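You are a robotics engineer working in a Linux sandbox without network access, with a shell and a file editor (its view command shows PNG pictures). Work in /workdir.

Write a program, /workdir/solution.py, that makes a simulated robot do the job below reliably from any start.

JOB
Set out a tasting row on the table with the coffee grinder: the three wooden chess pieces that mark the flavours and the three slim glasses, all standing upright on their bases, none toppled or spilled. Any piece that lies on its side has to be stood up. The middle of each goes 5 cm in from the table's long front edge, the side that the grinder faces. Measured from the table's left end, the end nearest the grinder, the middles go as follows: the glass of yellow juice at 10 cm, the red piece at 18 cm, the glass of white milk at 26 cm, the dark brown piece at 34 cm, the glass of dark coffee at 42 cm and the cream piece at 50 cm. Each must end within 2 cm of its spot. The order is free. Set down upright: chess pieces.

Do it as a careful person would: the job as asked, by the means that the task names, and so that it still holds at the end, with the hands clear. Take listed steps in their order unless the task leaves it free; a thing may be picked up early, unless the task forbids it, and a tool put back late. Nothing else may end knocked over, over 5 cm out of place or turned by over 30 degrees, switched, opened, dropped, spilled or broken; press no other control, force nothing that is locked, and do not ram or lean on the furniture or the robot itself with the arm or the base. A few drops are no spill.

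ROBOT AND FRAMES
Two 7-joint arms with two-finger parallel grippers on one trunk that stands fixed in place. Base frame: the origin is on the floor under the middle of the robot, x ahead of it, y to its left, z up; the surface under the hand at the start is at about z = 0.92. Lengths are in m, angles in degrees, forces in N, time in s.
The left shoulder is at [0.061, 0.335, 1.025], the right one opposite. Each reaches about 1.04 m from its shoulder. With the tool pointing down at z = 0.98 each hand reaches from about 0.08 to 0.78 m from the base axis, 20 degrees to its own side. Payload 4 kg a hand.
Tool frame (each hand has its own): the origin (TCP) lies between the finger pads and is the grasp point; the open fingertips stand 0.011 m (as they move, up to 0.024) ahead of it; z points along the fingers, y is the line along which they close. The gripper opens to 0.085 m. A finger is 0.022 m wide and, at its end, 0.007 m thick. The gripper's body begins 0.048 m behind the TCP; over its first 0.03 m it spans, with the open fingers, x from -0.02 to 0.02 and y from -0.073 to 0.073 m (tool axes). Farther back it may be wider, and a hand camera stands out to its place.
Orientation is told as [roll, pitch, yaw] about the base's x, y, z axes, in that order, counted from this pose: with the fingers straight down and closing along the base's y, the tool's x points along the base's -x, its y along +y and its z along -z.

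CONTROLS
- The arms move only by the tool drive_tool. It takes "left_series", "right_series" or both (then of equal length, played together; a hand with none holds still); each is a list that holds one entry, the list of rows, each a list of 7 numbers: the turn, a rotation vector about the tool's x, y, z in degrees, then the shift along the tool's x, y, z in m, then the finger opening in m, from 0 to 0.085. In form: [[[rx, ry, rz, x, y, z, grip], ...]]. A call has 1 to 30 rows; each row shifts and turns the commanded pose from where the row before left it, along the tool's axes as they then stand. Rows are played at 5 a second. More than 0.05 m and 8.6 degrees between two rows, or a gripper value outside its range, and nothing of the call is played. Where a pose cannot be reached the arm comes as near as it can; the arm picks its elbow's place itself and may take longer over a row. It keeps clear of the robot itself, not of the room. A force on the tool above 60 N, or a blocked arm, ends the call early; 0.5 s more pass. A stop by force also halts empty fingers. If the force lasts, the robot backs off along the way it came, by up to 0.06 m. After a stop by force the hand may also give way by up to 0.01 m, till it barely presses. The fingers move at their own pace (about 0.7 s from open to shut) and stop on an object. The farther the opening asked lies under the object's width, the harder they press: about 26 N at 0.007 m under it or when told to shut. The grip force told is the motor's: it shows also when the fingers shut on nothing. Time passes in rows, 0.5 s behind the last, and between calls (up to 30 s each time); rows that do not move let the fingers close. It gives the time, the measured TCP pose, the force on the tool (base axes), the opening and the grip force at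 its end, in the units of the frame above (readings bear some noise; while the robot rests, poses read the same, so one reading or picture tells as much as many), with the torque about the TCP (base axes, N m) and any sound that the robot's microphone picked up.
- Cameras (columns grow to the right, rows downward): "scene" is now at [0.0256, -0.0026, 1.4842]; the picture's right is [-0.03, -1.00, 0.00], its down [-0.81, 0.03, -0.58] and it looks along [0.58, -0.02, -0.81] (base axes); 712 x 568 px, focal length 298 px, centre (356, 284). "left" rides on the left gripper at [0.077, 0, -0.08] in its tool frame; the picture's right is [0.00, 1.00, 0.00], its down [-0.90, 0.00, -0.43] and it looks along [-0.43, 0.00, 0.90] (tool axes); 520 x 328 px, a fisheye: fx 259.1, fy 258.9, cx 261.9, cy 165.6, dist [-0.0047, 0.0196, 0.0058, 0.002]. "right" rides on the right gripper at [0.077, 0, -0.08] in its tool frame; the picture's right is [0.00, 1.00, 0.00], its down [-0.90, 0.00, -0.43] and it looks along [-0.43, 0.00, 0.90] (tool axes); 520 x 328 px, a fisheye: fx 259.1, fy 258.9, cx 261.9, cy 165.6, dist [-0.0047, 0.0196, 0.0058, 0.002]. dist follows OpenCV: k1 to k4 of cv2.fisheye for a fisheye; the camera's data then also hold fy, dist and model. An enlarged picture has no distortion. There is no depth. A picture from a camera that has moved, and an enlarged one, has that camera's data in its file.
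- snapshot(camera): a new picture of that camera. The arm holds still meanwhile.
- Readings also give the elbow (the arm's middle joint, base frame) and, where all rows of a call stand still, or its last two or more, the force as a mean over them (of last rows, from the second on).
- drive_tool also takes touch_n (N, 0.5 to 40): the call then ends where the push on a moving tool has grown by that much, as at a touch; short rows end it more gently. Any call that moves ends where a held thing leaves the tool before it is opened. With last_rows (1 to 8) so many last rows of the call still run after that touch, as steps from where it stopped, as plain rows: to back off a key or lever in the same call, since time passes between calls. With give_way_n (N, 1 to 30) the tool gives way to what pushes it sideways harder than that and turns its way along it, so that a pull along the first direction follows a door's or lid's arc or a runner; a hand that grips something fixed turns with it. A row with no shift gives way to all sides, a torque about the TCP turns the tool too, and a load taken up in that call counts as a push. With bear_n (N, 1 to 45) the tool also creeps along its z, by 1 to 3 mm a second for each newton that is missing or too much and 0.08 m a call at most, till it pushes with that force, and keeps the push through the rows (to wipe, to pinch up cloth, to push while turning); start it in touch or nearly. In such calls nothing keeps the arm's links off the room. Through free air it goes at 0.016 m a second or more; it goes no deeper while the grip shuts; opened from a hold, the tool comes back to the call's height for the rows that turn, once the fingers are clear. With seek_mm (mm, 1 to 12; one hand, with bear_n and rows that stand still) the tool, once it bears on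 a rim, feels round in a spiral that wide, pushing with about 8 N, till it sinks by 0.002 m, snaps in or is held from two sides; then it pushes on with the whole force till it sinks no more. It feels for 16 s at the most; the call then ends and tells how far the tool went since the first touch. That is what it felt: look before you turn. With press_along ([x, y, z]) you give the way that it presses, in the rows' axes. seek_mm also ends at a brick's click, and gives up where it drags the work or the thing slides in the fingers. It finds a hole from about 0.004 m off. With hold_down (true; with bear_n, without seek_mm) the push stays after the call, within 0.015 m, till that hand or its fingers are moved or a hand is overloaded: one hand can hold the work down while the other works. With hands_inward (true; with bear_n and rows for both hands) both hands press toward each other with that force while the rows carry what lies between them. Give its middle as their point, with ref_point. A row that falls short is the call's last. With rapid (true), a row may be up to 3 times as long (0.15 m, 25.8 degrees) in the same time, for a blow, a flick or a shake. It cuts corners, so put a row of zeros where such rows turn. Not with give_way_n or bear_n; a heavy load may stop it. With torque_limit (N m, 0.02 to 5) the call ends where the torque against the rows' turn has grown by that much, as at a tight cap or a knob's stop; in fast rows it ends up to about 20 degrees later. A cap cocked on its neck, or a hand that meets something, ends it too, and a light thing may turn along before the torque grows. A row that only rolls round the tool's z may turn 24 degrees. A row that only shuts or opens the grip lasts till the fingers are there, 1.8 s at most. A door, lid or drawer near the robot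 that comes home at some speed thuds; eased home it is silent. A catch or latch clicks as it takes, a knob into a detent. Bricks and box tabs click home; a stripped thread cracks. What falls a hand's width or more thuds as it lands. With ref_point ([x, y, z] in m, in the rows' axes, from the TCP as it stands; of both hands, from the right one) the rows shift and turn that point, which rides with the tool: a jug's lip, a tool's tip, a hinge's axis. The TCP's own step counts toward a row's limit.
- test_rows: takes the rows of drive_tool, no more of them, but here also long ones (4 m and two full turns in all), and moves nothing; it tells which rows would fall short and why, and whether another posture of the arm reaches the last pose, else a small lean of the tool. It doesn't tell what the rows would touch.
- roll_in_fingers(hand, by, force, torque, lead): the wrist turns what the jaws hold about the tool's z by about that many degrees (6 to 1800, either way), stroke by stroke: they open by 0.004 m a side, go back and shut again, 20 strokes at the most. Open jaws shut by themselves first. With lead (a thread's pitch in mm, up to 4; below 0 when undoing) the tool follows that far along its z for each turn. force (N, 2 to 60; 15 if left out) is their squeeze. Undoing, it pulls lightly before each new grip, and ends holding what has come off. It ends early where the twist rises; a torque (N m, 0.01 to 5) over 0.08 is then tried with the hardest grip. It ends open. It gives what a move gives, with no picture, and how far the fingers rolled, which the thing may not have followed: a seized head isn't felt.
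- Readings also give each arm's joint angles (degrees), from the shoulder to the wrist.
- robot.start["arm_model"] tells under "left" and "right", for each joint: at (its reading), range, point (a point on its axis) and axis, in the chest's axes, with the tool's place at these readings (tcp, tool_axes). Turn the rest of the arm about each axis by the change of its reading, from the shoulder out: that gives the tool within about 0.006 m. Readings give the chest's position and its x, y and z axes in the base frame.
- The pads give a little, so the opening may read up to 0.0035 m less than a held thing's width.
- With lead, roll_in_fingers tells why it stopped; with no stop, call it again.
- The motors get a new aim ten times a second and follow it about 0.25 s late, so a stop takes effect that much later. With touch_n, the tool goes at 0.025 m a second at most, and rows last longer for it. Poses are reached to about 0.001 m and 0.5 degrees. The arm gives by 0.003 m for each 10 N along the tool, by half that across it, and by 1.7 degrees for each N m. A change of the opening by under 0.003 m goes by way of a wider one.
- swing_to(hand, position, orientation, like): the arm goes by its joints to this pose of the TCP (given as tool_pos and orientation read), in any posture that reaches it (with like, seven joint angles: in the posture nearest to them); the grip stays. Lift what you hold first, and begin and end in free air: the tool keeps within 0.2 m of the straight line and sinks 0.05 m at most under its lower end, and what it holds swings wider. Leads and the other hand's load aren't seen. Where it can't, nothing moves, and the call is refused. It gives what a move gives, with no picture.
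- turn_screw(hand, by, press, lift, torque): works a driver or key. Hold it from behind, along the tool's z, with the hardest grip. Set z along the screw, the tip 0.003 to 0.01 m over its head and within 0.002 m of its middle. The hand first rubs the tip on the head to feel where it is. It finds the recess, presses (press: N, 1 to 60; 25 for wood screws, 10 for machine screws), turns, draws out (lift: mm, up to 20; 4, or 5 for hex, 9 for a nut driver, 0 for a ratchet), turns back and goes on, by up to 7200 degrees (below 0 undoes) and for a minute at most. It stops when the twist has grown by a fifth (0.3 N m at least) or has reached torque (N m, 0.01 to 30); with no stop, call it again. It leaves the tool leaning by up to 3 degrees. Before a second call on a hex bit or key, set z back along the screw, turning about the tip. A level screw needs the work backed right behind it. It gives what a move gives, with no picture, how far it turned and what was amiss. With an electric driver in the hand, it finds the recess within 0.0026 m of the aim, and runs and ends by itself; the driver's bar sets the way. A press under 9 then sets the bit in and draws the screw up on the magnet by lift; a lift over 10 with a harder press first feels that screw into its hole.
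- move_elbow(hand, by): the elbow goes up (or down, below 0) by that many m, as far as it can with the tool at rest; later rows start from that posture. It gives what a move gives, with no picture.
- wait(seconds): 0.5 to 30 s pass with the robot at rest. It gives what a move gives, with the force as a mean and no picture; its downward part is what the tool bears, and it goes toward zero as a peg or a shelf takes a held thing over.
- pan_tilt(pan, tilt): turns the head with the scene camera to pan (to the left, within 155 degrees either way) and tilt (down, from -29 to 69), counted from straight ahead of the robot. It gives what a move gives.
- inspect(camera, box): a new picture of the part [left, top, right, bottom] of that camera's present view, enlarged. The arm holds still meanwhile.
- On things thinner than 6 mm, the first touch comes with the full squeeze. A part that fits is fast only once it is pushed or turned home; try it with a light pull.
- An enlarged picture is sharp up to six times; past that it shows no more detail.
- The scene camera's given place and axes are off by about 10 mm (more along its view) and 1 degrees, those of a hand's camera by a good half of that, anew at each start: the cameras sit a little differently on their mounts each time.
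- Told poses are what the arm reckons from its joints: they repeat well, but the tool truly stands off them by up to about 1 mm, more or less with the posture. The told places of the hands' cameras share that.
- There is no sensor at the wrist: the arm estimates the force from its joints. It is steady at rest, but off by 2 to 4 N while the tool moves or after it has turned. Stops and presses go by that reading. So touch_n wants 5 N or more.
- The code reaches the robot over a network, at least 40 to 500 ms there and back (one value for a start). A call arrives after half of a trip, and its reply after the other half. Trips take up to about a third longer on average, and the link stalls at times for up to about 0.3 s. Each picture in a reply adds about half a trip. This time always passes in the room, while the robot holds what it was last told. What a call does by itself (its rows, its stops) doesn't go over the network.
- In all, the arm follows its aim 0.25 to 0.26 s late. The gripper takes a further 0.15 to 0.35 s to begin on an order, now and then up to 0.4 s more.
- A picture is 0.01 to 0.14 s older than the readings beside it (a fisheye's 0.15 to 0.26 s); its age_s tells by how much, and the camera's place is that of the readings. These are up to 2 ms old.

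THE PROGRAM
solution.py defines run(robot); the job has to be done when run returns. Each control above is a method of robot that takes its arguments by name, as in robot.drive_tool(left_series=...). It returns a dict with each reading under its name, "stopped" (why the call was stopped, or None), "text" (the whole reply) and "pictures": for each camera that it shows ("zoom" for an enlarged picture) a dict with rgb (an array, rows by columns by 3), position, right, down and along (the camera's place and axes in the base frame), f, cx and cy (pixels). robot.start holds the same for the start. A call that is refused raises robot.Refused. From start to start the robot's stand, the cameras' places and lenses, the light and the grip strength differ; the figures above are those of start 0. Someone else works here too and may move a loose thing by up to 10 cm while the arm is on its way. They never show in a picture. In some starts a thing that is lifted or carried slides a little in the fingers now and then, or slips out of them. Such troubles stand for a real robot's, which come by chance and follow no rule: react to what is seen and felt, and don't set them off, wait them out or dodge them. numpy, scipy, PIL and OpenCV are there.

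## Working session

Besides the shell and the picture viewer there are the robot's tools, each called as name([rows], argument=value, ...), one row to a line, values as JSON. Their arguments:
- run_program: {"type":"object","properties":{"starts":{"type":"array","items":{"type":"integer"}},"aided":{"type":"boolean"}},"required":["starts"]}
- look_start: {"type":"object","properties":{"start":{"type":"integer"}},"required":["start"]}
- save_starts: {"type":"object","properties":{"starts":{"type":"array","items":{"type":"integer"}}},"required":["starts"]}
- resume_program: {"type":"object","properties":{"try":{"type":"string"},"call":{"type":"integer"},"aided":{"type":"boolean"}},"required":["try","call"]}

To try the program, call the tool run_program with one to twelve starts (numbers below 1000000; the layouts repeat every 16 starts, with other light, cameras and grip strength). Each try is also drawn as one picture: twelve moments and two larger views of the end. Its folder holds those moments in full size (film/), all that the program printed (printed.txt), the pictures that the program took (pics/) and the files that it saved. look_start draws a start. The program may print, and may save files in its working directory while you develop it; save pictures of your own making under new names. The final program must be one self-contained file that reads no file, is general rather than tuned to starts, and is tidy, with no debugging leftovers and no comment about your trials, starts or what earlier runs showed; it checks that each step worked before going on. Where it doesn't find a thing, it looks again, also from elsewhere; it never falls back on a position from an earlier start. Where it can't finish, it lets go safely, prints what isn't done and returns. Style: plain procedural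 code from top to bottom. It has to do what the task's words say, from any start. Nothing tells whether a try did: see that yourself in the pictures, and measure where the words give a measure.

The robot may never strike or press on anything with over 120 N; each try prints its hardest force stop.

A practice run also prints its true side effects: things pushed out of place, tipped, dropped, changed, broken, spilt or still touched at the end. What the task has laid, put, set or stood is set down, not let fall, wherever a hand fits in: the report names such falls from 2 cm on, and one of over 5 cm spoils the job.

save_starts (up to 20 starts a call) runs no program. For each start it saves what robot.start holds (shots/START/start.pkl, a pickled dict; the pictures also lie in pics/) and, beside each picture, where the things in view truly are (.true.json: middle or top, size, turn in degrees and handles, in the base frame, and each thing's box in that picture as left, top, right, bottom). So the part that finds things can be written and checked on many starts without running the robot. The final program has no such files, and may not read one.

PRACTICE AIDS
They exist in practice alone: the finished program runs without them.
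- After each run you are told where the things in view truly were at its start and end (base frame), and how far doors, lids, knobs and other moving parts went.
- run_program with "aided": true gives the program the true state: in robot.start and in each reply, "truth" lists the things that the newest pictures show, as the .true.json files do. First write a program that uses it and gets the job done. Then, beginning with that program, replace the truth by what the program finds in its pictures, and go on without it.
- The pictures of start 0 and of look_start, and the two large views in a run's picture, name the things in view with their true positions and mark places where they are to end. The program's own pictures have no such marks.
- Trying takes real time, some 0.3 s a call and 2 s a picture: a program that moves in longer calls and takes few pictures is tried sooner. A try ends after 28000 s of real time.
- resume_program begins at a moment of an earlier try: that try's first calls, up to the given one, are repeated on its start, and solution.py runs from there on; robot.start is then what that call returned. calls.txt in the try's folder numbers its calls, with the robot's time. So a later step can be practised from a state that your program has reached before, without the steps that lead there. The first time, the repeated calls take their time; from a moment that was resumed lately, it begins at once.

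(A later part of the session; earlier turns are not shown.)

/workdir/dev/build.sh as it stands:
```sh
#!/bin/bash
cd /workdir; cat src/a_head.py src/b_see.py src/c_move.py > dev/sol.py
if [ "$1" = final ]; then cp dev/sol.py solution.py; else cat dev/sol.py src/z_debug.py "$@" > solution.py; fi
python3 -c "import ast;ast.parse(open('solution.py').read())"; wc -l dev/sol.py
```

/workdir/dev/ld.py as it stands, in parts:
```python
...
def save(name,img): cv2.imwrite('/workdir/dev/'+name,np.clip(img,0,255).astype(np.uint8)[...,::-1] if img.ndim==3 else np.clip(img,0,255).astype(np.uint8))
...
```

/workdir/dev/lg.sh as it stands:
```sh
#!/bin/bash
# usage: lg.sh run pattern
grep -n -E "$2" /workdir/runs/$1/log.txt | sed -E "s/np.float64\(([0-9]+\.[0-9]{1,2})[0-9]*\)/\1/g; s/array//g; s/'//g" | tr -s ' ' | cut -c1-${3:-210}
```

run_program(starts=[200,201,202,203,204])

```text
start 200: the program ran to its end; ended at 916 s after 531 calls; force stops 0; side effects: none; picture: runs/026_start200/film.png
truly, at the start (base frame, m): chess queen middle [0.677, 0.242, 0.928], turned -110.0 degrees; machine table top [0.58, 0.0, 0.92], turned -90.0 degrees; chess bishop middle [0.608, -0.416, 0.931], turned 2.0 degrees; chess bishop middle [0.606, -0.116, 0.928], turned -180.0 degrees; aroma glass middle [0.63, 0.35, 0.969], turned -90.0 degrees; aroma glass middle [0.69, 0.09, 0.969], turned -90.0 degrees; aroma glass middle [0.7, 0.0, 0.969], turned -90.0 degrees; black-handled portafilter middle [0.55, -0.21, 0.941], turned -90.0 degrees; tamping mat middle [0.56, -0.27, 0.923], turned -90.0 degrees; wood-handled portafilter middle [0.55, -0.325, 0.941], turned -90.0 degrees
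truly, at the end (base frame, m): chess queen middle [0.489, 0.255, 0.947], turned 153.0 degrees; machine table top [0.58, 0.0, 0.92], turned -90.0 degrees; chess bishop middle [0.49, 0.096, 0.945], turned 59.0 degrees; chess bishop middle [0.489, -0.063, 0.945], turned 103.0 degrees; aroma glass middle [0.496, 0.335, 0.969], turned -77.0 degrees; aroma glass middle [0.491, 0.175, 0.969], turned -76.0 degrees; aroma glass middle [0.489, 0.014, 0.969], turned -104.0 degrees; espresso machine power switch middle [0.547, -0.56, 1.281], turned to 50.0 degrees (shut 0.0, open 50.0); wood-handled portafilter middle [0.55, -0.325, 0.941], turned -90.0 degrees
truly, parts that move: espresso machine power switch turns from 0 (shut) to 50 (open) degrees: 50 at the start, 50 to 50 on the way, 50 at the end; grinder power switch turns from 0 (shut) to 50 (open) degrees: 50 at the start, 50 to 50 on the way, 50 at the end; grind key slides from 0 (shut) to 2 (open) mm: -0 at the start, -0 to -0 on the way, -0 at the end
Not done: the glass of coffee

start 201: the program ran to its end; ended at 476 s after 258 calls; force stops 0; side effects: none; picture: runs/026_start201/film.png
truly, at the start (base frame, m): chess queen middle [0.627, 0.242, 0.928], turned -110.0 degrees; machine table top [0.53, 0.0, 0.92], turned -90.0 degrees; chess bishop middle [0.558, -0.416, 0.931], turned 2.0 degrees; chess bishop middle [0.556, -0.116, 0.928], turned -180.0 degrees; aroma glass middle [0.58, 0.35, 0.969], turned -90.0 degrees; aroma glass middle [0.64, 0.09, 0.969], turned -90.0 degrees; aroma glass middle [0.65, 0.0, 0.969], turned -90.0 degrees; black-handled portafilter middle [0.5, -0.21, 0.941], turned -90.0 degrees; tamping mat middle [0.51, -0.27, 0.923], turned -90.0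 degrees; wood-handled portafilter middle [0.5, -0.325, 0.941], turned -90.0 degrees; grinder power switch middle [0.775, 0.03, 1.208], turned to 50.0 degrees (shut 0.0, open 50.0)
truly, at the end (base frame, m): chess queen middle [0.439, 0.256, 0.947], turned 151.0 degrees; machine table top [0.53, 0.0, 0.92], turned -90.0 degrees; chess bishop middle [0.439, 0.096, 0.945], turned 92.0 degrees; chess bishop middle [0.439, -0.063, 0.945], turned 98.0 degrees; aroma glass middle [0.439, 0.337, 0.969], turned -90.0 degrees; aroma glass middle [0.439, 0.177, 0.969], turned -15.0 degrees; aroma glass middle [0.441, 0.017, 0.969], turned -60.0 degrees; espresso machine power switch middle [0.497, -0.56, 1.281], turned to 50.0 degrees (shut 0.0, open 50.0); wood-handled portafilter middle [0.5, -0.325, 0.941], turned -90.0 degrees; tamping mat middle [0.51, -0.27, 0.923], turned -90.0 degrees; black-handled portafilter middle [0.5, -0.21, 0.941], turned -90.0 degrees
truly, parts that move: grinder power switch turns from 0 (shut) to 50 (open) degrees: 50 at the start, 50 to 50 on the way, 50 at the end; espresso machine power switch turns from 0 (shut) to 50 (open) degrees: 50 at the start, 50 to 50 on the way, 50 at the end; grind key slides from 0 (shut) to 2 (open) mm: -0 at the start, -0 to -0 on the way, -0 at the end
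The tasting row is set out.

start 202: the program ran to its end; ended at 644 s after 303 calls; force stops 0; side effects: none; picture: runs/026_start202/film.png
truly, at the start (base frame, m): chess queen middle [0.677, 0.242, 0.928], turned -110.0 degrees; machine table top [0.58, 0.0, 0.92], turned -90.0 degrees; chess bishop middle [0.608, -0.416, 0.931], turned 2.0 degrees; chess bishop middle [0.606, -0.116, 0.928], turned -180.0 degrees; aroma glass middle [0.63, 0.35, 0.969], turned -90.0 degrees; aroma glass middle [0.69, 0.09, 0.969], turned -90.0 degrees; aroma glass middle [0.7, 0.0, 0.969], turned -90.0 degrees; black-handled portafilter middle [0.55, -0.21, 0.941], turned -90.0 degrees; tamping mat middle [0.56, -0.27, 0.923], turned -90.0 degrees; wood-handled portafilter middle [0.55, -0.325, 0.941], turned -90.0 degrees
truly, at the end (base frame, m): chess queen middle [0.49, 0.252, 0.947], turned 154.0 degrees; machine table top [0.58, 0.0, 0.92], turned -90.0 degrees; chess bishop middle [0.491, 0.091, 0.945], turned 64.0 degrees; chess bishop middle [0.491, -0.068, 0.945], turned 97.0 degrees; aroma glass middle [0.492, 0.332, 0.969], turned -91.0 degrees; aroma glass middle [0.489, 0.171, 0.969], turned -76.0 degrees; aroma glass middle [0.491, 0.011, 0.969], turned -42.0 degrees; espresso machine power switch middle [0.547, -0.56, 1.281], turned to 50.0 degrees (shut 0.0, open 50.0); wood-handled portafilter middle [0.55, -0.325, 0.941], turned -90.0 degrees
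truly, parts that move: espresso machine power switch turns from 0 (shut) to 50 (open) degrees: 50 at the start, 50 to 50 on the way, 50 at the end; grinder power switch turns from 0 (shut) to 50 (open) degrees: 50 at the start, 50 to 50 on the way, 50 at the end; grind key slides from 0 (shut) to 2 (open) mm: -0 at the start, -0 to -0 on the way, -0 at the end
The tasting row is set out.

start 203: the program ran to its end; ended at 614 s after 287 calls; force stops 0; side effects: none; picture: runs/026_start203/film.png
truly, at the start (base frame, m): chess queen middle [0.627, 0.242, 0.928], turned -110.0 degrees; machine table top [0.53, 0.0, 0.92], turned -90.0 degrees; chess bishop middle [0.558, -0.416, 0.931], turned 2.0 degrees; chess bishop middle [0.556, -0.116, 0.928], turned -180.0 degrees; aroma glass middle [0.58, 0.35, 0.969], turned -90.0 degrees; aroma glass middle [0.64, 0.09, 0.969], turned -90.0 degrees; aroma glass middle [0.65, 0.0, 0.969], turned -90.0 degrees; black-handled portafilter middle [0.5, -0.21, 0.941], turned -90.0 degrees; tamping mat middle [0.51, -0.27, 0.923], turned -90.0 degrees; wood-handled portafilter middle [0.5, -0.325, 0.941], turned -90.0 degrees; knock box middle [0.75, 0.23, 0.967], turned -90.0 degrees; grind key middle [0.797, 0.03, 1.155], slid to -0.0 (shut 0.0, open 0.002)
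truly, at the end (base frame, m): chess queen middle [0.44, 0.255, 0.947], turned 150.0 degrees; machine table top [0.53, 0.0, 0.92], turned -90.0 degrees; chess bishop middle [0.439, 0.094, 0.945], turned 90.0 degrees; chess bishop middle [0.441, -0.066, 0.945], turned 92.0 degrees; aroma glass middle [0.44, 0.336, 0.969], turned -90.0 degrees; aroma glass middle [0.441, 0.176, 0.969], turned -15.0 degrees; aroma glass middle [0.439, 0.016, 0.969], turned -122.0 degrees; wood-handled portafilter middle [0.5, -0.325, 0.941], turned -90.0 degrees; tamping mat middle [0.51, -0.27, 0.923], turned -90.0 degrees; black-handled portafilter middle [0.5, -0.21, 0.941], turned -90.0 degrees
truly, parts that move: grind key slides from 0 (shut) to 2 (open) mm: -0 at the start, -0 to -0 on the way, -0 at the end; grinder power switch turns from 0 (shut) to 50 (open) degrees: 50 at the start, 50 to 50 on the way, 50 at the end
The tasting row is set out.

start 204: the program ran to its end; ended at 1063 s after 532 calls; force stops 0; side effects: none; picture: runs/026_start204/film.png
truly, at the start (base frame, m): chess queen middle [0.677, 0.242, 0.928], turned -110.0 degrees; machine table top [0.58, 0.0, 0.92], turned -90.0 degrees; chess bishop middle [0.608, -0.416, 0.931], turned 2.0 degrees; chess bishop middle [0.606, -0.116, 0.928], turned -180.0 degrees; aroma glass middle [0.63, 0.35, 0.969], turned -90.0 degrees; aroma glass middle [0.69, 0.09, 0.969], turned -90.0 degrees; aroma glass middle [0.7, 0.0, 0.969], turned -90.0 degrees; black-handled portafilter middle [0.55, -0.21, 0.941], turned -90.0 degrees; tamping mat middle [0.56, -0.27, 0.923], turned -90.0 degrees; wood-handled portafilter middle [0.55, -0.325, 0.941], turned -90.0 degrees
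truly, at the end (base frame, m): chess queen middle [0.491, 0.255, 0.947], turned 158.0 degrees; machine table top [0.58, 0.0, 0.92], turned -90.0 degrees; chess bishop middle [0.492, 0.096, 0.945], turned 59.0 degrees; chess bishop middle [0.493, -0.065, 0.945], turned 96.0 degrees; aroma glass middle [0.492, 0.336, 0.969], turned -90.0 degrees; aroma glass middle [0.49, 0.176, 0.969], turned -75.0 degrees; aroma glass middle [0.492, 0.015, 0.969], turned -105.0 degrees; espresso machine power switch middle [0.547, -0.56, 1.281], turned to 50.0 degrees (shut 0.0, open 50.0); wood-handled portafilter middle [0.55, -0.325, 0.941], turned -90.0 degrees
truly, parts that move: espresso machine power switch turns from 0 (shut) to 50 (open) degrees: 50 at the start, 50 to 50 on the way, 50 at the end; grinder power switch turns from 0 (shut) to 50 (open) degrees: 50 at the start, 50 to 50 on the way, 50 at the end; grind key slides from 0 (shut) to 2 (open) mm: -0 at the start, -0 to -0 on the way, -0 at the end
Not done: the glass of coffee
```

```bash
cd /workdir && cat > dev/mont.py <<'E'
import sys,glob,os
from PIL import Image, ImageDraw
run,a,b,W,n=sys.argv[1],*map(int,sys.argv[2:6])
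fs=sorted(glob.glob(f'/workdir/runs/{run}/pics/*.png'))[a:b]
im=Image.new('RGB',(W*n,W*(-(-len(fs)//n))))
for i,f in enumerate(fs):
    p=Image.open(f).convert('RGB'); p.thumbnail((W,W)); ImageDraw.Draw(p).text((4,4),os.path.basename(f),fill='yellow')
    im.paste(p,(i%n*W,i//n*W))
im.save('/workdir/dev/m.png')
E
for r in 200 203 204; do echo $r; ls runs/026_start$r/pics | grep png | sed 's/.png//; s/_zoom/z/; s/_left/L/; s/_right/R/' | awk '{printf "%d:%s ", NR-1, $0}'; echo; done
```

```text
200
0:000L 1:000R 2:000_scene 3:007_scene 4:008z 5:009z 6:014L 7:018L 8:021L 9:025L 10:028L 11:032L 12:036L 13:039L 14:043L 15:052R 16:055R 17:059R 18:063R 19:066R 20:070R 21:073R 22:077R 23:080R 24:086z 25:088z 26:114L 27:115z 28:116z 29:119z 30:122z 31:136z 32:137z 33:143L 34:144z 35:145z 36:147z 37:151z 38:160z 39:168z 40:169z 41:175R 42:176z 43:177z 44:179z 45:182z 46:192z 47:202z 48:203z 49:209R 50:210z 51:211z 52:213z 53:216z 54:231z 55:232z 56:238R 57:239z 58:240z 59:242z 60:245z 61:253z 62:260z 63:261z 64:267L 65:268z 66:269z 67:271z 68:274z 69:287z 70:288z 71:293L 72:294z 73:295z 74:297z 75:301z 76:314z 77:315z 78:320L 79:321z 80:322z 81:324z 82:327z 83:340z 84:341z 85:346L 86:347z 87:348z 88:351z 89:354z 90:366z 91:367z 92:373L 93:374z 94:375z 95:377z 96:380z 97:393z 98:394z 99:399L 100:400z 101:401z 102:403z 103:406z 104:419z 105:420z 106:425L 107:426z 108:427z 109:429z 110:432z 111:445z 112:446z 113:451L 114:452z 115:453z 116:455z 117:458z 118:471z 119:472z 120:477L 121:478z 122:479z 123:481z 124:484z 125:497z 126:498z 127:503L 128:504z 129:505z 130:507z 131:510z 132:523z 133:524z 134:529L 135:530z 136:531z 137:533z 138:536z 139:549z 140:550z 141:555L 142:556z 143:557z 144:559z 145:562z 146:575z 147:576z 148:577z 149:578z 150:579z 151:580z 
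203
0:000L 1:000R 2:000_scene 3:007_scene 4:008z 5:009z 6:014L 7:018L 8:021L 9:025L 10:028L 11:032L 12:035L 13:039L 14:042L 15:052R 16:055R 17:059R 18:062R 19:066R 20:069R 21:073R 22:076R 23:080R 24:085z 25:087z 26:093L 27:094z 28:095z 29:098z 30:101z 31:111z 32:119z 33:120z 34:126R 35:127z 36:128z 37:131z 38:134z 39:143z 40:154z 41:155z 42:161R 43:162z 44:163z 45:165z 46:168z 47:183z 48:184z 49:190L 50:191z 51:192z 52:194z 53:197z 54:206z 55:214z 56:215z 57:220L 58:221z 59:222z 60:224z 61:227z 62:240z 63:241z 64:247L 65:248z 66:249z 67:251z 68:254z 69:267z 70:268z 71:272z 72:276z 73:279z 74:282z 75:290R 76:291z 77:292z 78:295z 79:298z 80:311z 81:312z 82:316z 83:319z 84:322z 
204
0:000L 1:000R 2:000_scene 3:007_scene 4:008z 5:009z 6:014L 7:018L 8:022L 9:025L 10:029L 11:033L 12:037L 13:040L 14:044L 15:054R 16:058R 17:062R 18:065R 19:069R 20:072R 21:076R 22:080R 23:083R 24:089z 25:091z 26:118L 27:119z 28:120z 29:122z 30:126z 31:140z 32:141z 33:147L 34:148z 35:149z 36:151z 37:154z 38:164z 39:172z 40:173z 41:179R 42:180z 43:181z 44:183z 45:186z 46:195z 47:206z 48:207z 49:213R 50:214z 51:215z 52:217z 53:220z 54:235z 55:236z 56:242R 57:243z 58:244z 59:246z 60:249z 61:258z 62:265z 63:266z 64:272L 65:273z 66:274z 67:276z 68:279z 69:292z 70:293z 71:298L 72:299z 73:300z 74:303z 75:306z 76:319z 77:320z 78:325L 79:326z 80:327z 81:329z 82:332z 83:345z 84:346z 85:352L 86:353z 87:354z 88:356z 89:359z 90:372z 91:373z 92:378L 93:379z 94:380z 95:382z 96:385z 97:398z 98:399z 99:404L 100:405z 101:406z 102:408z 103:411z 104:424z 105:425z 106:430L 107:431z 108:432z 109:434z 110:438z 111:450z 112:451z 113:457L 114:458z 115:459z 116:461z 117:464z 118:476z 119:477z 120:483L 121:484z 122:485z 123:487z 124:490z 125:502z 126:503z 127:509L 128:510z 129:511z 130:513z 131:516z 132:528z 133:529z 134:535L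 135:536z 136:537z 137:539z 138:542z 139:554z 140:555z 141:560L 142:561z 143:563z 144:565z 145:568z 146:580z 147:581z 148:582z 149:583z 150:584z 151:585z 
```

```bash
cd /workdir && python3 dev/mont.py 026_start200 76 97 280 7; cp dev/m.png dev/m1.png; python3 dev/mont.py 026_start203 69 85 280 6; cp dev/m.png dev/m2.png; python3 - <<'E'
from PIL import Image
ims=[Image.open(f'/workdir/runs/026_start{r}/pics/{n}_zoom.png').convert('RGB') for r,n in((200,579),(204,584),(203,311))]
print([i.size for i in ims])
o=Image.new('RGB',(1500,3*330))
for k,i in enumerate(ims):
    w,h=i.size; o.paste(i.crop((0,int(h*.5),w,int(h*.5)+int(w*.22))).resize((1500,330),Image.LANCZOS),(0,330*k))
o.save('/workdir/dev/m3.png')
E
```

```text
[(712, 568), (712, 568), (712, 568)]
```

View /workdir/dev/m1.png

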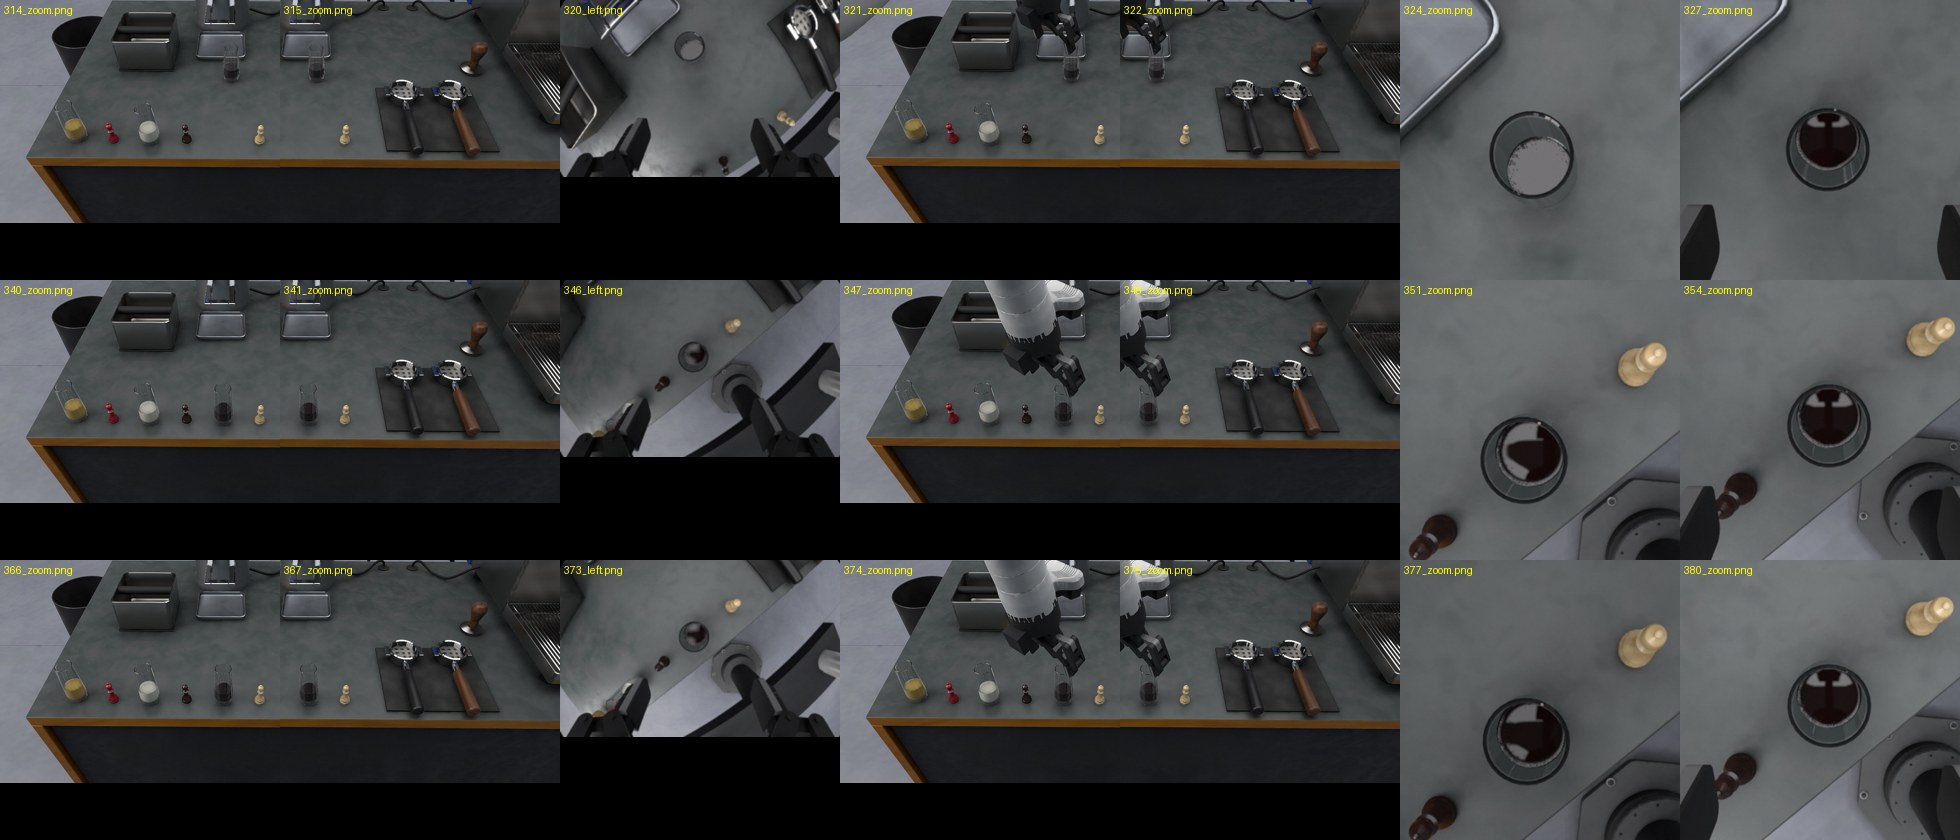

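View /workdir/dev/m3.png

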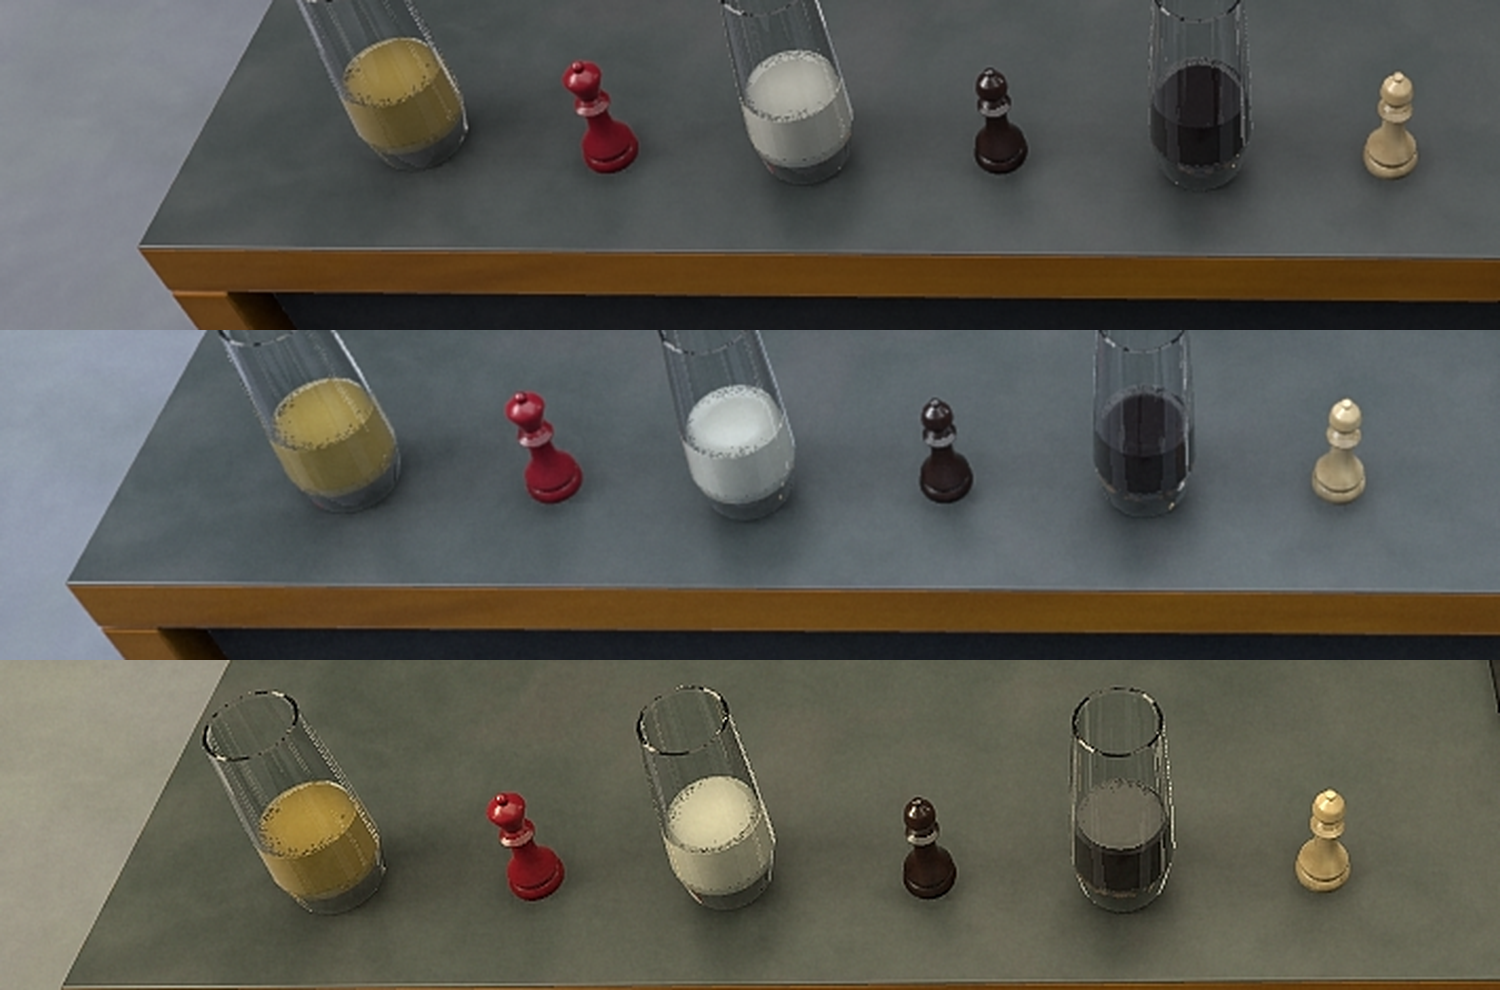

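```bash
cd /workdir && dev/build.sh
```

```text
1292 dev/sol.py
```

run_program(starts=[200,204,203], aided=true)

```text
start 200: the program ran to its end; ended at 569 s after 330 calls; force stops 0; side effects: none; picture: runs/027_start200/film.png
truly, at the start (base frame, m): chess queen middle [0.677, 0.242, 0.928], turned -110.0 degrees; machine table top [0.58, 0.0, 0.92], turned -90.0 degrees; chess bishop middle [0.608, -0.416, 0.931], turned 2.0 degrees; chess bishop middle [0.606, -0.116, 0.928], turned -180.0 degrees; aroma glass middle [0.63, 0.35, 0.969], turned -90.0 degrees; aroma glass middle [0.69, 0.09, 0.969], turned -90.0 degrees; aroma glass middle [0.7, 0.0, 0.969], turned -90.0 degrees; black-handled portafilter middle [0.55, -0.21, 0.941], turned -90.0 degrees; tamping mat middle [0.56, -0.27, 0.923], turned -90.0 degrees; wood-handled portafilter middle [0.55, -0.325, 0.941], turned -90.0 degrees
truly, at the end (base frame, m): chess queen middle [0.49, 0.255, 0.947], turned 157.0 degrees; machine table top [0.58, 0.0, 0.92], turned -90.0 degrees; chess bishop middle [0.491, 0.094, 0.945], turned 59.0 degrees; chess bishop middle [0.491, -0.065, 0.945], turned 97.0 degrees; aroma glass middle [0.492, 0.335, 0.969], turned -90.0 degrees; aroma glass middle [0.491, 0.174, 0.969], turned -76.0 degrees; aroma glass middle [0.492, 0.015, 0.969], turned -60.0 degrees; espresso machine power switch middle [0.547, -0.56, 1.281], turned to 50.0 degrees (shut 0.0, open 50.0); wood-handled portafilter middle [0.55, -0.325, 0.941], turned -90.0 degrees
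truly, parts that move: espresso machine power switch turns from 0 (shut) to 50 (open) degrees: 50 at the start, 50 to 50 on the way, 50 at the end; grinder power switch turns from 0 (shut) to 50 (open) degrees: 50 at the start, 50 to 50 on the way, 50 at the end; grind key slides from 0 (shut) to 2 (open) mm: -0 at the start, -0 to -0 on the way, -0 at the end
The tasting row is set out.

start 204: the program ran to its end; ended at 1515 s after 783 calls; force stops 0; side effects: none; picture: runs/027_start204/film.png
truly, at the start (base frame, m): chess queen middle [0.677, 0.242, 0.928], turned -110.0 degrees; machine table top [0.58, 0.0, 0.92], turned -90.0 degrees; chess bishop middle [0.608, -0.416, 0.931], turned 2.0 degrees; chess bishop middle [0.606, -0.116, 0.928], turned -180.0 degrees; aroma glass middle [0.63, 0.35, 0.969], turned -90.0 degrees; aroma glass middle [0.69, 0.09, 0.969], turned -90.0 degrees; aroma glass middle [0.7, 0.0, 0.969], turned -90.0 degrees; black-handled portafilter middle [0.55, -0.21, 0.941], turned -90.0 degrees; tamping mat middle [0.56, -0.27, 0.923], turned -90.0 degrees; wood-handled portafilter middle [0.55, -0.325, 0.941], turned -90.0 degrees
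truly, at the end (base frame, m): chess queen middle [0.492, 0.255, 0.947], turned 154.0 degrees; machine table top [0.58, 0.0, 0.92], turned -90.0 degrees; chess bishop middle [0.49, 0.095, 0.945], turned 76.0 degrees; chess bishop middle [0.49, -0.065, 0.945], turned 98.0 degrees; aroma glass middle [0.492, 0.335, 0.969], turned -90.0 degrees; aroma glass middle [0.491, 0.175, 0.969], turned 60.0 degrees; aroma glass middle [0.491, 0.014, 0.969], turned 134.0 degrees; espresso machine power switch middle [0.547, -0.56, 1.281], turned to 50.0 degrees (shut 0.0, open 50.0); wood-handled portafilter middle [0.55, -0.325, 0.941], turned -90.0 degrees
truly, parts that move: espresso machine power switch turns from 0 (shut) to 50 (open) degrees: 50 at the start, 50 to 50 on the way, 50 at the end; grinder power switch turns from 0 (shut) to 50 (open) degrees: 50 at the start, 50 to 50 on the way, 50 at the end; grind key slides from 0 (shut) to 2 (open) mm: -0 at the start, -0 to -0 on the way, -0 at the end
Not done: the glass of milk, the glass of coffee

start 203: the program ran to its end; ended at 848 s after 437 calls; force stops 0; side effects: none; picture: runs/027_start203/film.png
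truly, at the start (base frame, m): chess queen middle [0.627, 0.242, 0.928], turned -110.0 degrees; machine table top [0.53, 0.0, 0.92], turned -90.0 degrees; chess bishop middle [0.558, -0.416, 0.931], turned 2.0 degrees; chess bishop middle [0.556, -0.116, 0.928], turned -180.0 degrees; aroma glass middle [0.58, 0.35, 0.969], turned -90.0 degrees; aroma glass middle [0.64, 0.09, 0.969], turned -90.0 degrees; aroma glass middle [0.65, 0.0, 0.969], turned -90.0 degrees; black-handled portafilter middle [0.5, -0.21, 0.941], turned -90.0 degrees; tamping mat middle [0.51, -0.27, 0.923], turned -90.0 degrees; wood-handled portafilter middle [0.5, -0.325, 0.941], turned -90.0 degrees; knock box middle [0.75, 0.23, 0.967], turned -90.0 degrees; grind key middle [0.797, 0.03, 1.155], slid to -0.0 (shut 0.0, open 0.002)
truly, at the end (base frame, m): chess queen middle [0.44, 0.254, 0.947], turned 150.0 degrees; machine table top [0.53, 0.0, 0.92], turned -90.0 degrees; chess bishop middle [0.439, 0.094, 0.945], turned 79.0 degrees; chess bishop middle [0.441, -0.066, 0.945], turned 100.0 degrees; aroma glass middle [0.441, 0.333, 0.969], turned -90.0 degrees; aroma glass middle [0.443, 0.175, 0.969], turned -15.0 degrees; aroma glass middle [0.44, 0.015, 0.969], turned -150.0 degrees; wood-handled portafilter middle [0.5, -0.324, 0.941], turned -89.0 degrees; tamping mat middle [0.51, -0.27, 0.923], turned -90.0 degrees; black-handled portafilter middle [0.5, -0.21, 0.941], turned -90.0 degrees
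truly, parts that move: grind key slides from 0 (shut) to 2 (open) mm: -0 at the start, -0 to -0 on the way, -0 at the end; grinder power switch turns from 0 (shut) to 50 (open) degrees: 50 at the start, 50 to 50 on the way, 50 at the end
The tasting row is set out.
```

```bash
cd /workdir && for r in 200 204 203; do echo == $r; dev/lg.sh 027_start$r "^SCENE|^TABLE" 260; tail -14 runs/027_start$r/log.txt | tr -s ' ' | cut -c1-150; done; dev/lg.sh 027_start203 "^STOCK|^BACKDROP|^MOVED" 120; echo; awk '/^SCENE/{exit} /fit|rim|TABLE/{print}' runs/027_start204/log.txt | tr -s ' ' | cut -c1-130
```

```text
== 200
5:TABLE (([0.463 , 0.4471, 0.92 ]), np.float64(-0.5))
95:TABLE (([0.441 , 0.4296, 0.92 ]), 0.0)
134:SCENE 59s [(scene, ([ 5.6, -31.2, -19.3]), ([-0.59, -2.11, -0.41])), (left, ([-4.9, 1.1, 5.6]), ([ 0.83, 0.05, -0.19])), (right, ([-2.6, 0.9, 2.8]), ([ 0.51, -0.27, -0.14]))] 15526
 # 326 562s drive l [0.4698, 0.0191, 1.0801] [0.1, 20.0, 169.7] g 0.0724 q [ 50 16 9 85 9 62 -34] 
 # 327 564s drive l [0.3606, 0.1008, 1.1301] [-0.3, -0.1, 142.3] g 0.0851 q [41 9 4 82 0 90 1] 
 # 328 569s swing l [0.2373, 0.4825, 1.1594] [0.2, -0.1, -140.3] g 0.0851 q [-46 -11 -3 95 -1 96 3] 
 # 329 inspect {'camera': 'scene', 'box': [178, 186, 377, 386]}
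 # 330 inspect {'camera': 'scene', 'box': [351, 186, 551, 386]}
 rim 0.33 [0.4923 0.3296 0.92 ]
 rim 0.33 [0.4914 0.1655 0.92 ]
 rim 0.36 [0.4913 0.0047 0.92 ]
 rim 0.35 [0.4908 0.0047 0.92 ]
 fit red 1 0.90 [0.4897 0.25 0.947 ] hd 0 rise 90 err [-0.3 -5. 0. ] tilt 0
 fit cream 1 0.88 [ 0.4914 -0.0726 0.945 ] hd 0 rise 90 err [ 0.4 -7.6 0. ] tilt 0
 fit dark 1 0.86 [0.4909 0.0872 0.945 ] hd 0 rise 90 err [-0.1 -6.8 0. ] tilt 0
STOCK 1s rss 301 missing [] todo []
BACKDROP 0
== 204
5:TABLE (([0.4411, 0.4729, 0.92 ]), np.float64(-0.25))
99:TABLE (([0.4429, 0.4294, 0.92 ]), np.float64(-0.25))
131:SCENE 56s [(scene, ([ 22.8, -37.9, -15.7]), ([-0.58, -0.68, -0.21])), (left, ([ 4.2, 2.3, -8.8]), ([0.7 , 0.39, 0.15])), (right, ([ 7.4, -8.9, -0.9]), ([-0.04, 0.58, 0.06]))] 15942
 fit dark 1 0.82 [0.4928 0.0843 0.945 ] hd 0 rise 90 err [ 2.8 -10.7 0. ] tilt 0
STOCK 1s rss 302 missing [] todo ['milk', 'coffee']
BACKDROP 0
 # 782 inspect {'camera': 'scene', 'box': [154, 180, 378, 404]}
 # 783 inspect {'camera': 'scene', 'box': [349, 180, 574, 405]}
 rim 0.32 [0.496 0.3265 0.92 ]
 rim 0.32 [0.4931 0.1631 0.92 ]
 rim 0.35 [0.4923 0.0006 0.92 ]
 rim 0.33 [0.4919 0.0011 0.92 ]
 fit red 1 0.90 [0.4943 0.2473 0.947 ] hd 0 rise 90 err [ 2.3 -7.7 0. ] tilt 0
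 fit cream 1 0.89 [ 0.4916 -0.0753 0.945 ] hd 0 rise 90 err [ 1.6 -10.3 0. ] tilt 0
 fit dark 1 0.83 [0.4928 0.0843 0.945 ] hd 0 rise 90 err [ 2.8 -10.7 0. ] tilt 0
STOCK 1s rss 302 missing [] todo ['milk', 'coffee']
BACKDROP 0
== 203
5:TABLE (([0.3783, 0.4181, 0.92 ]), 0.5)
81:TABLE (([0.3903, 0.4291, 0.92 ]), 0.0)
178:SCENE 71s [(scene, ([-1.2, 15.9, -1.7]), ([0.78, 0.59, 0.31])), (left, ([ 3.9, 2. , -10. ]), ([ 0.45, -0.28, 0.38])), (right, ([-1.5, 0.3, -1.2]), ([ 0.51, -0.15, 0.07]))] 18285
 # 432 840s drive l [0.2914, 0.1785, 1.1188] [0.1, 35.8, -179.8] g 0.0851 q [ 2 -30 -33 119 5 57 -38] 
 # 434 inspect {'camera': 'left', 'box': [113, 0, 405, 292]}
 rim 0.46 [0.4392 0.0164 0.92 ]
 rim 0.46 [0.4392 0.0164 0.92 ]
 rim 0.46 [0.4391 0.0164 0.92 ]
 rim 0.46 [0.4392 0.0163 0.92 ]
 rim 0.46 [0.4395 0.0163 0.92 ]
 rim 0.08 [0.4293 0.1039 0.92 ]
 rim 0.08 [0.4293 0.104 0.92 ]
 # 435 842s drive l [0.2914, 0.1783, 1.1192] [0.1, 35.9, -179.8] g 0.0851 q [ 2 -30 -33 119 5 57 -38] 
 # 436 844s drive l [0.3757, 0.1215, 1.1299] [-0.3, 0.1, 145.7] g 0.0851 q [ 14 10 -24 81 4 90 -3] 
 # 437 848s swing l [0.2373, 0.4824, 1.16] [0.0, 0.1, -140.0] g 0.0851 q [-45 -11 -3 95 -1 96 2] 
STOCK 4s rss 308 missing [] todo []
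BACKDROP 0
176:STOCK 10s rss 302 missing [] todo [red, cream, dark, juice, milk, coffee]
177:BACKDROP None
259:MOVED red
317:STOCK 14s rss 302 missing [] todo [cream, dark, juice, milk, coffee]
318:BACKDROP 0
391:MOVED cream
452:STOCK 11s rss 302 missing [] todo [dark, juice, milk, coffee]
453:BACKDROP 0
522:MOVED dark
591:STOCK 7s rss 302 missing [] todo [dark, juice, milk, coffee]
592:BACKDROP 95
661:STOCK 5s rss 308 missing [] todo [dark, juice, milk, coffee]
662:BACKDROP 95
743:MOVED dark
776:STOCK 6s rss 308 missing [] todo [juice, milk, coffee]
777:BACKDROP 0
833:MOVED juice
869:STOCK 7s rss 308 missing [] todo [milk, coffee]
870:BACKDROP 0
938:MOVED milk
974:STOCK 7s rss 308 missing [] todo [coffee]
975:BACKDROP 0
1014:MOVED coffee
1064:STOCK 4s rss 308 missing [] todo []
1065:BACKDROP 0

TABLE (array([0.4411, 0.4729, 0.92 ]), np.float64(-0.25))
 rim 0.16 [0.4322 0.0566 0.92 ]
 rim 0.01 [ 0.4146 -0.0496 0.92 ]
 rim 0.16 [0.4321 0.0565 0.92 ]
 rim 0.01 [ 0.4175 -0.0674 0.92 ]
 rim 0.26 [ 0.4083 -0.166 0.92 ]
 rim 0.01 [0.4189 0.1815 0.92 ]
 rim 0.01 [0.4131 0.2275 0.92 ]
 rim 0.26 [ 0.4084 -0.1662 0.92 ]
 rim 0.02 [0.4174 0.2434 0.92 ]
 rim 0.35 [0.6489 0.3919 0.92 ]
 rim 0.35 [0.649 0.3919 0.92 ]
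 rim 0.28 [0.707 0.1145 0.92 ]
 rim 0.14 [0.7106 0.0197 0.92 ]
 rim 0.17 [0.7111 0.0195 0.92 ]
 rim 0.15 [0.711 0.0197 0.92 ]
 rim 0.17 [0.7111 0.0196 0.92 ]
 rim 0.15 [0.7111 0.0197 0.92 ]
 rim 0.17 [0.7111 0.0196 0.92 ]
 rim 0.14 [0.7106 0.0196 0.92 ]
 rim 0.17 [0.7111 0.0195 0.92 ]
 rim 0.18 [ 0.5937 -0.1587 0.92 ]
 rim 0.18 [ 0.5937 -0.1586 0.92 ]
 rim 0.48 [ 0.5716 -0.1805 0.92 ]
 rim 0.29 [ 0.5807 -0.1677 0.92 ]
 rim 0.01 [ 0.6175 -0.2416 0.92 ]
 rim 0.07 [ 0.4596 -0.1894 0.92 ]
 rim 0.29 [ 0.5796 -0.2726 0.92 ]
 rim 0.03 [0.6818 0.2709 0.92 ]
 rim 0.01 [ 0.6174 -0.2415 0.92 ]
 rim 0.16 [0.9048 0.2085 0.92 ]
 rim 0.02 [ 0.4519 -0.2108 0.92 ]
 rim 0.40 [ 0.5695 -0.2839 0.92 ]
 rim 0.03 [0.6818 0.2709 0.92 ]
 rim 0.40 [ 0.5696 -0.2841 0.92 ]
 rim 0.08 [ 0.4714 -0.2815 0.92 ]
 rim 0.28 [ 0.5806 -0.2732 0.92 ]
 rim 0.40 [ 0.5695 -0.284 0.92 ]
 rim 0.09 [ 0.5925 -0.3347 0.92 ]
 rim 0.02 [ 0.4665 -0.3524 0.92 ]
 rim 0.09 [ 0.5884 -0.3573 0.92 ]
 rim 0.09 [ 0.5884 -0.3573 0.92 ]
 rim 0.17 [0.778 0.4921 0.92 ]
 rim 0.10 [0.837 0.4913 0.92 ]
 rim 0.04 [0.816 0.4684 0.92 ]
 fit red 1 0.83 [0.6912 0.2757 0.9285] hd 162 rise -5 err [14.2 33.7 0.5] tilt 0
 fit cream 1 0.70 [ 0.6094 -0.092 0.9285] hd 88 rise -5 err [ 3.4 24. 0.5] tilt 0
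 fit dark 1 0.88 [ 0.6105 -0.4051 0.9285] hd -101 rise -5 err [ 2.5 10.9 -2.5] tilt -7
TABLE (array([0.4429, 0.4294, 0.92 ]), np.float64(-0.25))
 fit red 1 0.87 [0.6796 0.2418 0.9285] hd 161 rise -5 err [ 2.6 -0.2 0.5] tilt 0
 fit cream 1 0.79 [ 0.606 -0.1158 0.9285] hd 92 rise -5 err [0. 0.2 0.5] tilt 0
 fit dark 1 0.88 [ 0.6079 -0.4175 0.9285] hd -92 rise -5 err [-0.1 -1.5 -2.5] tilt -7
 rim 0.01 [ 0.4303 -0.0812 0.92 ]
 rim 0.16 [0.4216 0.0213 0.92 ]
 rim 0.01 [ 0.4146 -0.0904 0.92 ]
 rim 0.16 [0.4194 0.0211 0.92 ]
 rim 0.01 [0.429 0.1382 0.92 ]
 rim 0.02 [0.413 0.1865 0.92 ]
 rim 0.02 [0.4202 0.2081 0.92 ]
 rim 0.24 [0.6337 0.3453 0.92 ]
 rim 0.42 [0.6383 0.3469 0.92 ]
 rim 0.32 [0.6938 0.0816 0.92 ]
 rim 0.23 [ 0.6994 -0.0093 0.92 ]
 rim 0.26 [ 0.6988 -0.0095 0.92 ]
 rim 0.22 [ 0.6993 -0.0092 0.92 ]
 rim 0.26 [ 0.6989 -0.0095 0.92 ]
 fit red 1 0.88 [0.6809 0.2382 0.9285] hd 163 rise -5 err [ 3.9 -3.8 0.5] tilt 0
 fit cream 1 0.66 [ 0.6057 -0.1184 0.9285] hd 88 rise -5 err [-0.3 -2.4 0.5] tilt 0
 fit dark 1 0.85 [ 0.608 -0.4173 0.9285] hd -100 rise -5 err [ 0. -1.3 -2.5] tilt -7
 rim 0.42 [0.6382 0.3468 0.92 ]
 rim 0.31 [0.6942 0.0817 0.92 ]
 rim 0.22 [ 0.6993 -0.0092 0.92 ]
 rim 0.24 [ 0.6991 -0.0089 0.92 ]
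 fit red 1 0.88 [0.681 0.238 0.9285] hd 162 rise -5 err [ 4. -4. 0.5] tilt 0
 fit cream 1 0.85 [ 0.6056 -0.1224 0.9285] hd 92 rise -5 err [-0.4 -6.4 0.5] tilt 0
 fit dark 1 0.86 [ 0.6081 -0.4176 0.9285] hd -99 rise -5 err [ 0.1 -1.6 -2.5] tilt -7
```

```bash
cd /workdir && cat dev/bench.py; echo ------; cat dev/show.py; echo -----; cat dev/ed.py; ls runs/*/dump.pkl | wc -l; df -h . | tail -1; sed -n '259,318p' runs/027_start203/log.txt | grep -v "drive\|swing" | tr -s ' ' | cut -c1-100 | uniq | head -60
```

```text
from ld import *
B=pickle.load(open('bench.pkl','rb'))
def fresh(v): v=SimpleNamespace(**vars(v)); v.rgb=v.rgb.astype(np.float32); v.masks={}; return v
def bench(name):
    tr=[];fa=[];cl=[]
    for b in B:
        w=SimpleNamespace(corner=b['corner'],heading=b['heading'])
        places=on_table(w,*grid(np.arange(0.03,WORK_LENGTH,0.06),np.arange(0.03,0.4,0.06)).T)
        for pair in b['pairs']:
            T=pair[1][2]; vs=[fresh(v) for _,v,_ in pair]; p=np.r_[T[name]['centre'][:2],0.92]
            s,pose=max((locate(v,name,p) for v in vs),key=lambda r:r[0])
            tr.append((round(float(s),2),b['run'][-2:]+('' if name in GLASSES or pose[1]@tpose(T[name])[1]>0.9 else '!')))
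            if pair is b['pairs'][-1]:
                w.things={g:(np.r_[T[g]['centre'][:2],0.92],UP) for g in GLASSES}; R=[r for q in places for v in vs for r in [locate(v,name,q)] if plausible(w,v,name,r[1])]
                R=[(s,under(name,q)) for s,q in R if np.linalg.norm(under(name,q)-p)>0.05 and min(table_coordinates(w,under(name,q)))>(0.02 if name in GLASSES else 0)]
                s,q=max(R,key=lambda r:r[0]); fa.append((round(float(s),2),b['run'][-2:],*np.round(table_coordinates(w,q),2).tolist()))
        for n,k,v,T in b['close']:
            if k==name:
                v=fresh(v); s,pose=refine_resting([v],name,tpose(T[name]) if T[name]['tilt']>20 else (np.r_[T[name]['centre'][:2],0.92],UP))
                cl.append((round(float(s),2),b['run'][-2:],n,round(float(np.linalg.norm((middle(name,pose)-T[name]['centre'])[:2])*1000),1)))
    print(name,COLOUR[name]); print(' true',sorted(tr)[:5],'med',np.median([t[0] for t in tr])); print(' false',sorted(fa)[::-1][:4])
    if cl: print(' close',sorted(cl)[:4],'med',np.median([t[0] for t in cl]),'err',np.mean([t[3] for t in cl]).round(2),max(t[3] for t in cl),flush=True)
if __name__=='__main__':
    name=sys.argv[1]
    for c in sys.argv[2:]:
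        if c!='-': COLOUR[name]=eval(c)
        bench(name)
------
from ld import *
# show.py run:name:call ...
cols=[]
for a in sys.argv[1:]:
    run,name,call=a.split(':'); views,w,start=load(run)
    n,c,v,T=min(views,key=lambda x:abs(x[0]-int(call)))
    p=np.array(T[name]['centre']); s=pixels_per_metre(v,p); size=int(0.13*s); o=np.round(project(v,p))-size//2
    print(run,n,c,v.white,locate(v,name,np.r_[p[:2],0.92])[0])
    pose=tpose(T[name]) if name in PIECES else (np.r_[p[:2],0.92],UP)
    m=silhouette(v,OUTLINE[name],pose,o,size)>0.9; F=feats(v,1.2)
    print(np.percentile(np.column_stack([window(F[...,i],o,size)[m] for i in range(3)]),[10,30,50,70,90],axis=0).T.round(2))
    cols.append(np.vstack([cv2.resize(window(v.rgb,o,size),(300,300)),cv2.resize(np.dstack([window(likeness(v,name),o,size)*255]*3),(300,300))]))
save('o.png',np.hstack(cols))
-----
import re
def rep(path,old,new):
    s=open(path).read(); assert s.count(old)==1,(s.count(old),old); open(path,'w').write(s.replace(old,new))
def fn(path,name,new):
    s=open(path).read(); m=re.search(r'^def '+name+r'\(.*?(?=^\n\n(?:def |# ---)|\Z)',s,re.S|re.M); assert m,name
    if new is None: open(path,'w').write(s[:m.start()]+s[m.end()+2:])
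    else: open(path,'w').write(s[:m.start()]+new.strip('\n')+'\n'+s[m.end():])
A,B,C='/workdir/src/a_head.py','/workdir/src/b_see.py','/workdir/src/c_move.py'
56
/dev/vda        252G  8.3G   73G  11% /
MOVED red
 # 114 inspect {'camera': 'scene', 'box': [179, 193, 400, 414]}
 # 115 inspect {'camera': 'scene', 'box': [371, 193, 592, 414]}
 rim 0.51 [0.5784 0.3515 0.92 ]
 rim 0.38 [0.6429 0.0913 0.92 ]
 rim 0.15 [0.6563 0.0007 0.92 ]
 rim 0.05 [ 0.6823 -0.0109 0.92 ]
 rim 0.23 [0.6553 0.0012 0.92 ]
 rim 0.05 [ 0.6787 -0.0109 0.92 ]
 rim 0.25 [0.6549 0.001 0.92 ]
 rim 0.05 [ 0.6821 -0.0111 0.92 ]
 rim 0.33 [0.6513 0.0004 0.92 ]
 rim 0.33 [0.6517 0.0011 0.92 ]
 rim 0.33 [0.6513 0.0004 0.92 ]
 rim 0.33 [0.6517 0.001 0.92 ]
 rim 0.27 [0.6544 0.0011 0.92 ]
 rim 0.06 [0.6664 0.0009 0.92 ]
 rim 0.28 [0.6541 0.0011 0.92 ]
 rim 0.06 [0.6665 0.0009 0.92 ]
 rim 0.29 [ 0.5006 -0.2094 0.92 ]
 rim 0.29 [ 0.5005 -0.2094 0.92 ]
 rim 0.07 [ 0.3963 -0.2029 0.92 ]
 rim 0.03 [ 0.3965 -0.2132 0.92 ]
 rim 0.19 [0.7145 0.4434 0.92 ]
 rim 0.19 [0.7658 0.4475 0.92 ]
 rim 0.19 [0.7722 0.4443 0.92 ]
 fit red 1 0.91 [0.4388 0.2567 0.947 ] hd 0 rise 90 err [-1.2 2.7 0. ] tilt 0
 fit cream 1 0.78 [ 0.557 -0.1172 0.9285] hd 93 rise -5 err [ 1. -1.2 0.5] tilt 0
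 # 119 inspect {'camera': 'left', 'box': [114, 0, 405, 290]}
 # 122 inspect {'camera': 'left', 'box': [123, 0, 399, 275]}
 # 125 inspect {'camera': 'left', 'box': [114, 0, 405, 290]}
 # 128 inspect {'camera': 'left', 'box': [122, 0, 397, 275]}
 # 131 inspect {'camera': 'left', 'box': [113, 0, 405, 291]}
 # 134 inspect {'camera': 'left', 'box': [121, 0, 397, 275]}
 # 141 inspect {'camera': 'right', 'box': [112, 0, 411, 299]}
 # 144 inspect {'camera': 'right', 'box': [120, 0, 405, 284]}
 # 147 inspect {'camera': 'right', 'box': [111, 0, 411, 300]}
 fit dark 1 0.90 [ 0.5617 -0.4196 0.9285] hd -98 rise -5 err [ 3.7 -3.6 -2.5] tilt -7
STOCK 14s rss 302 missing [] todo ['cream', 'dark', 'juice', 'milk', 'coffee']
BACKDROP 0
```

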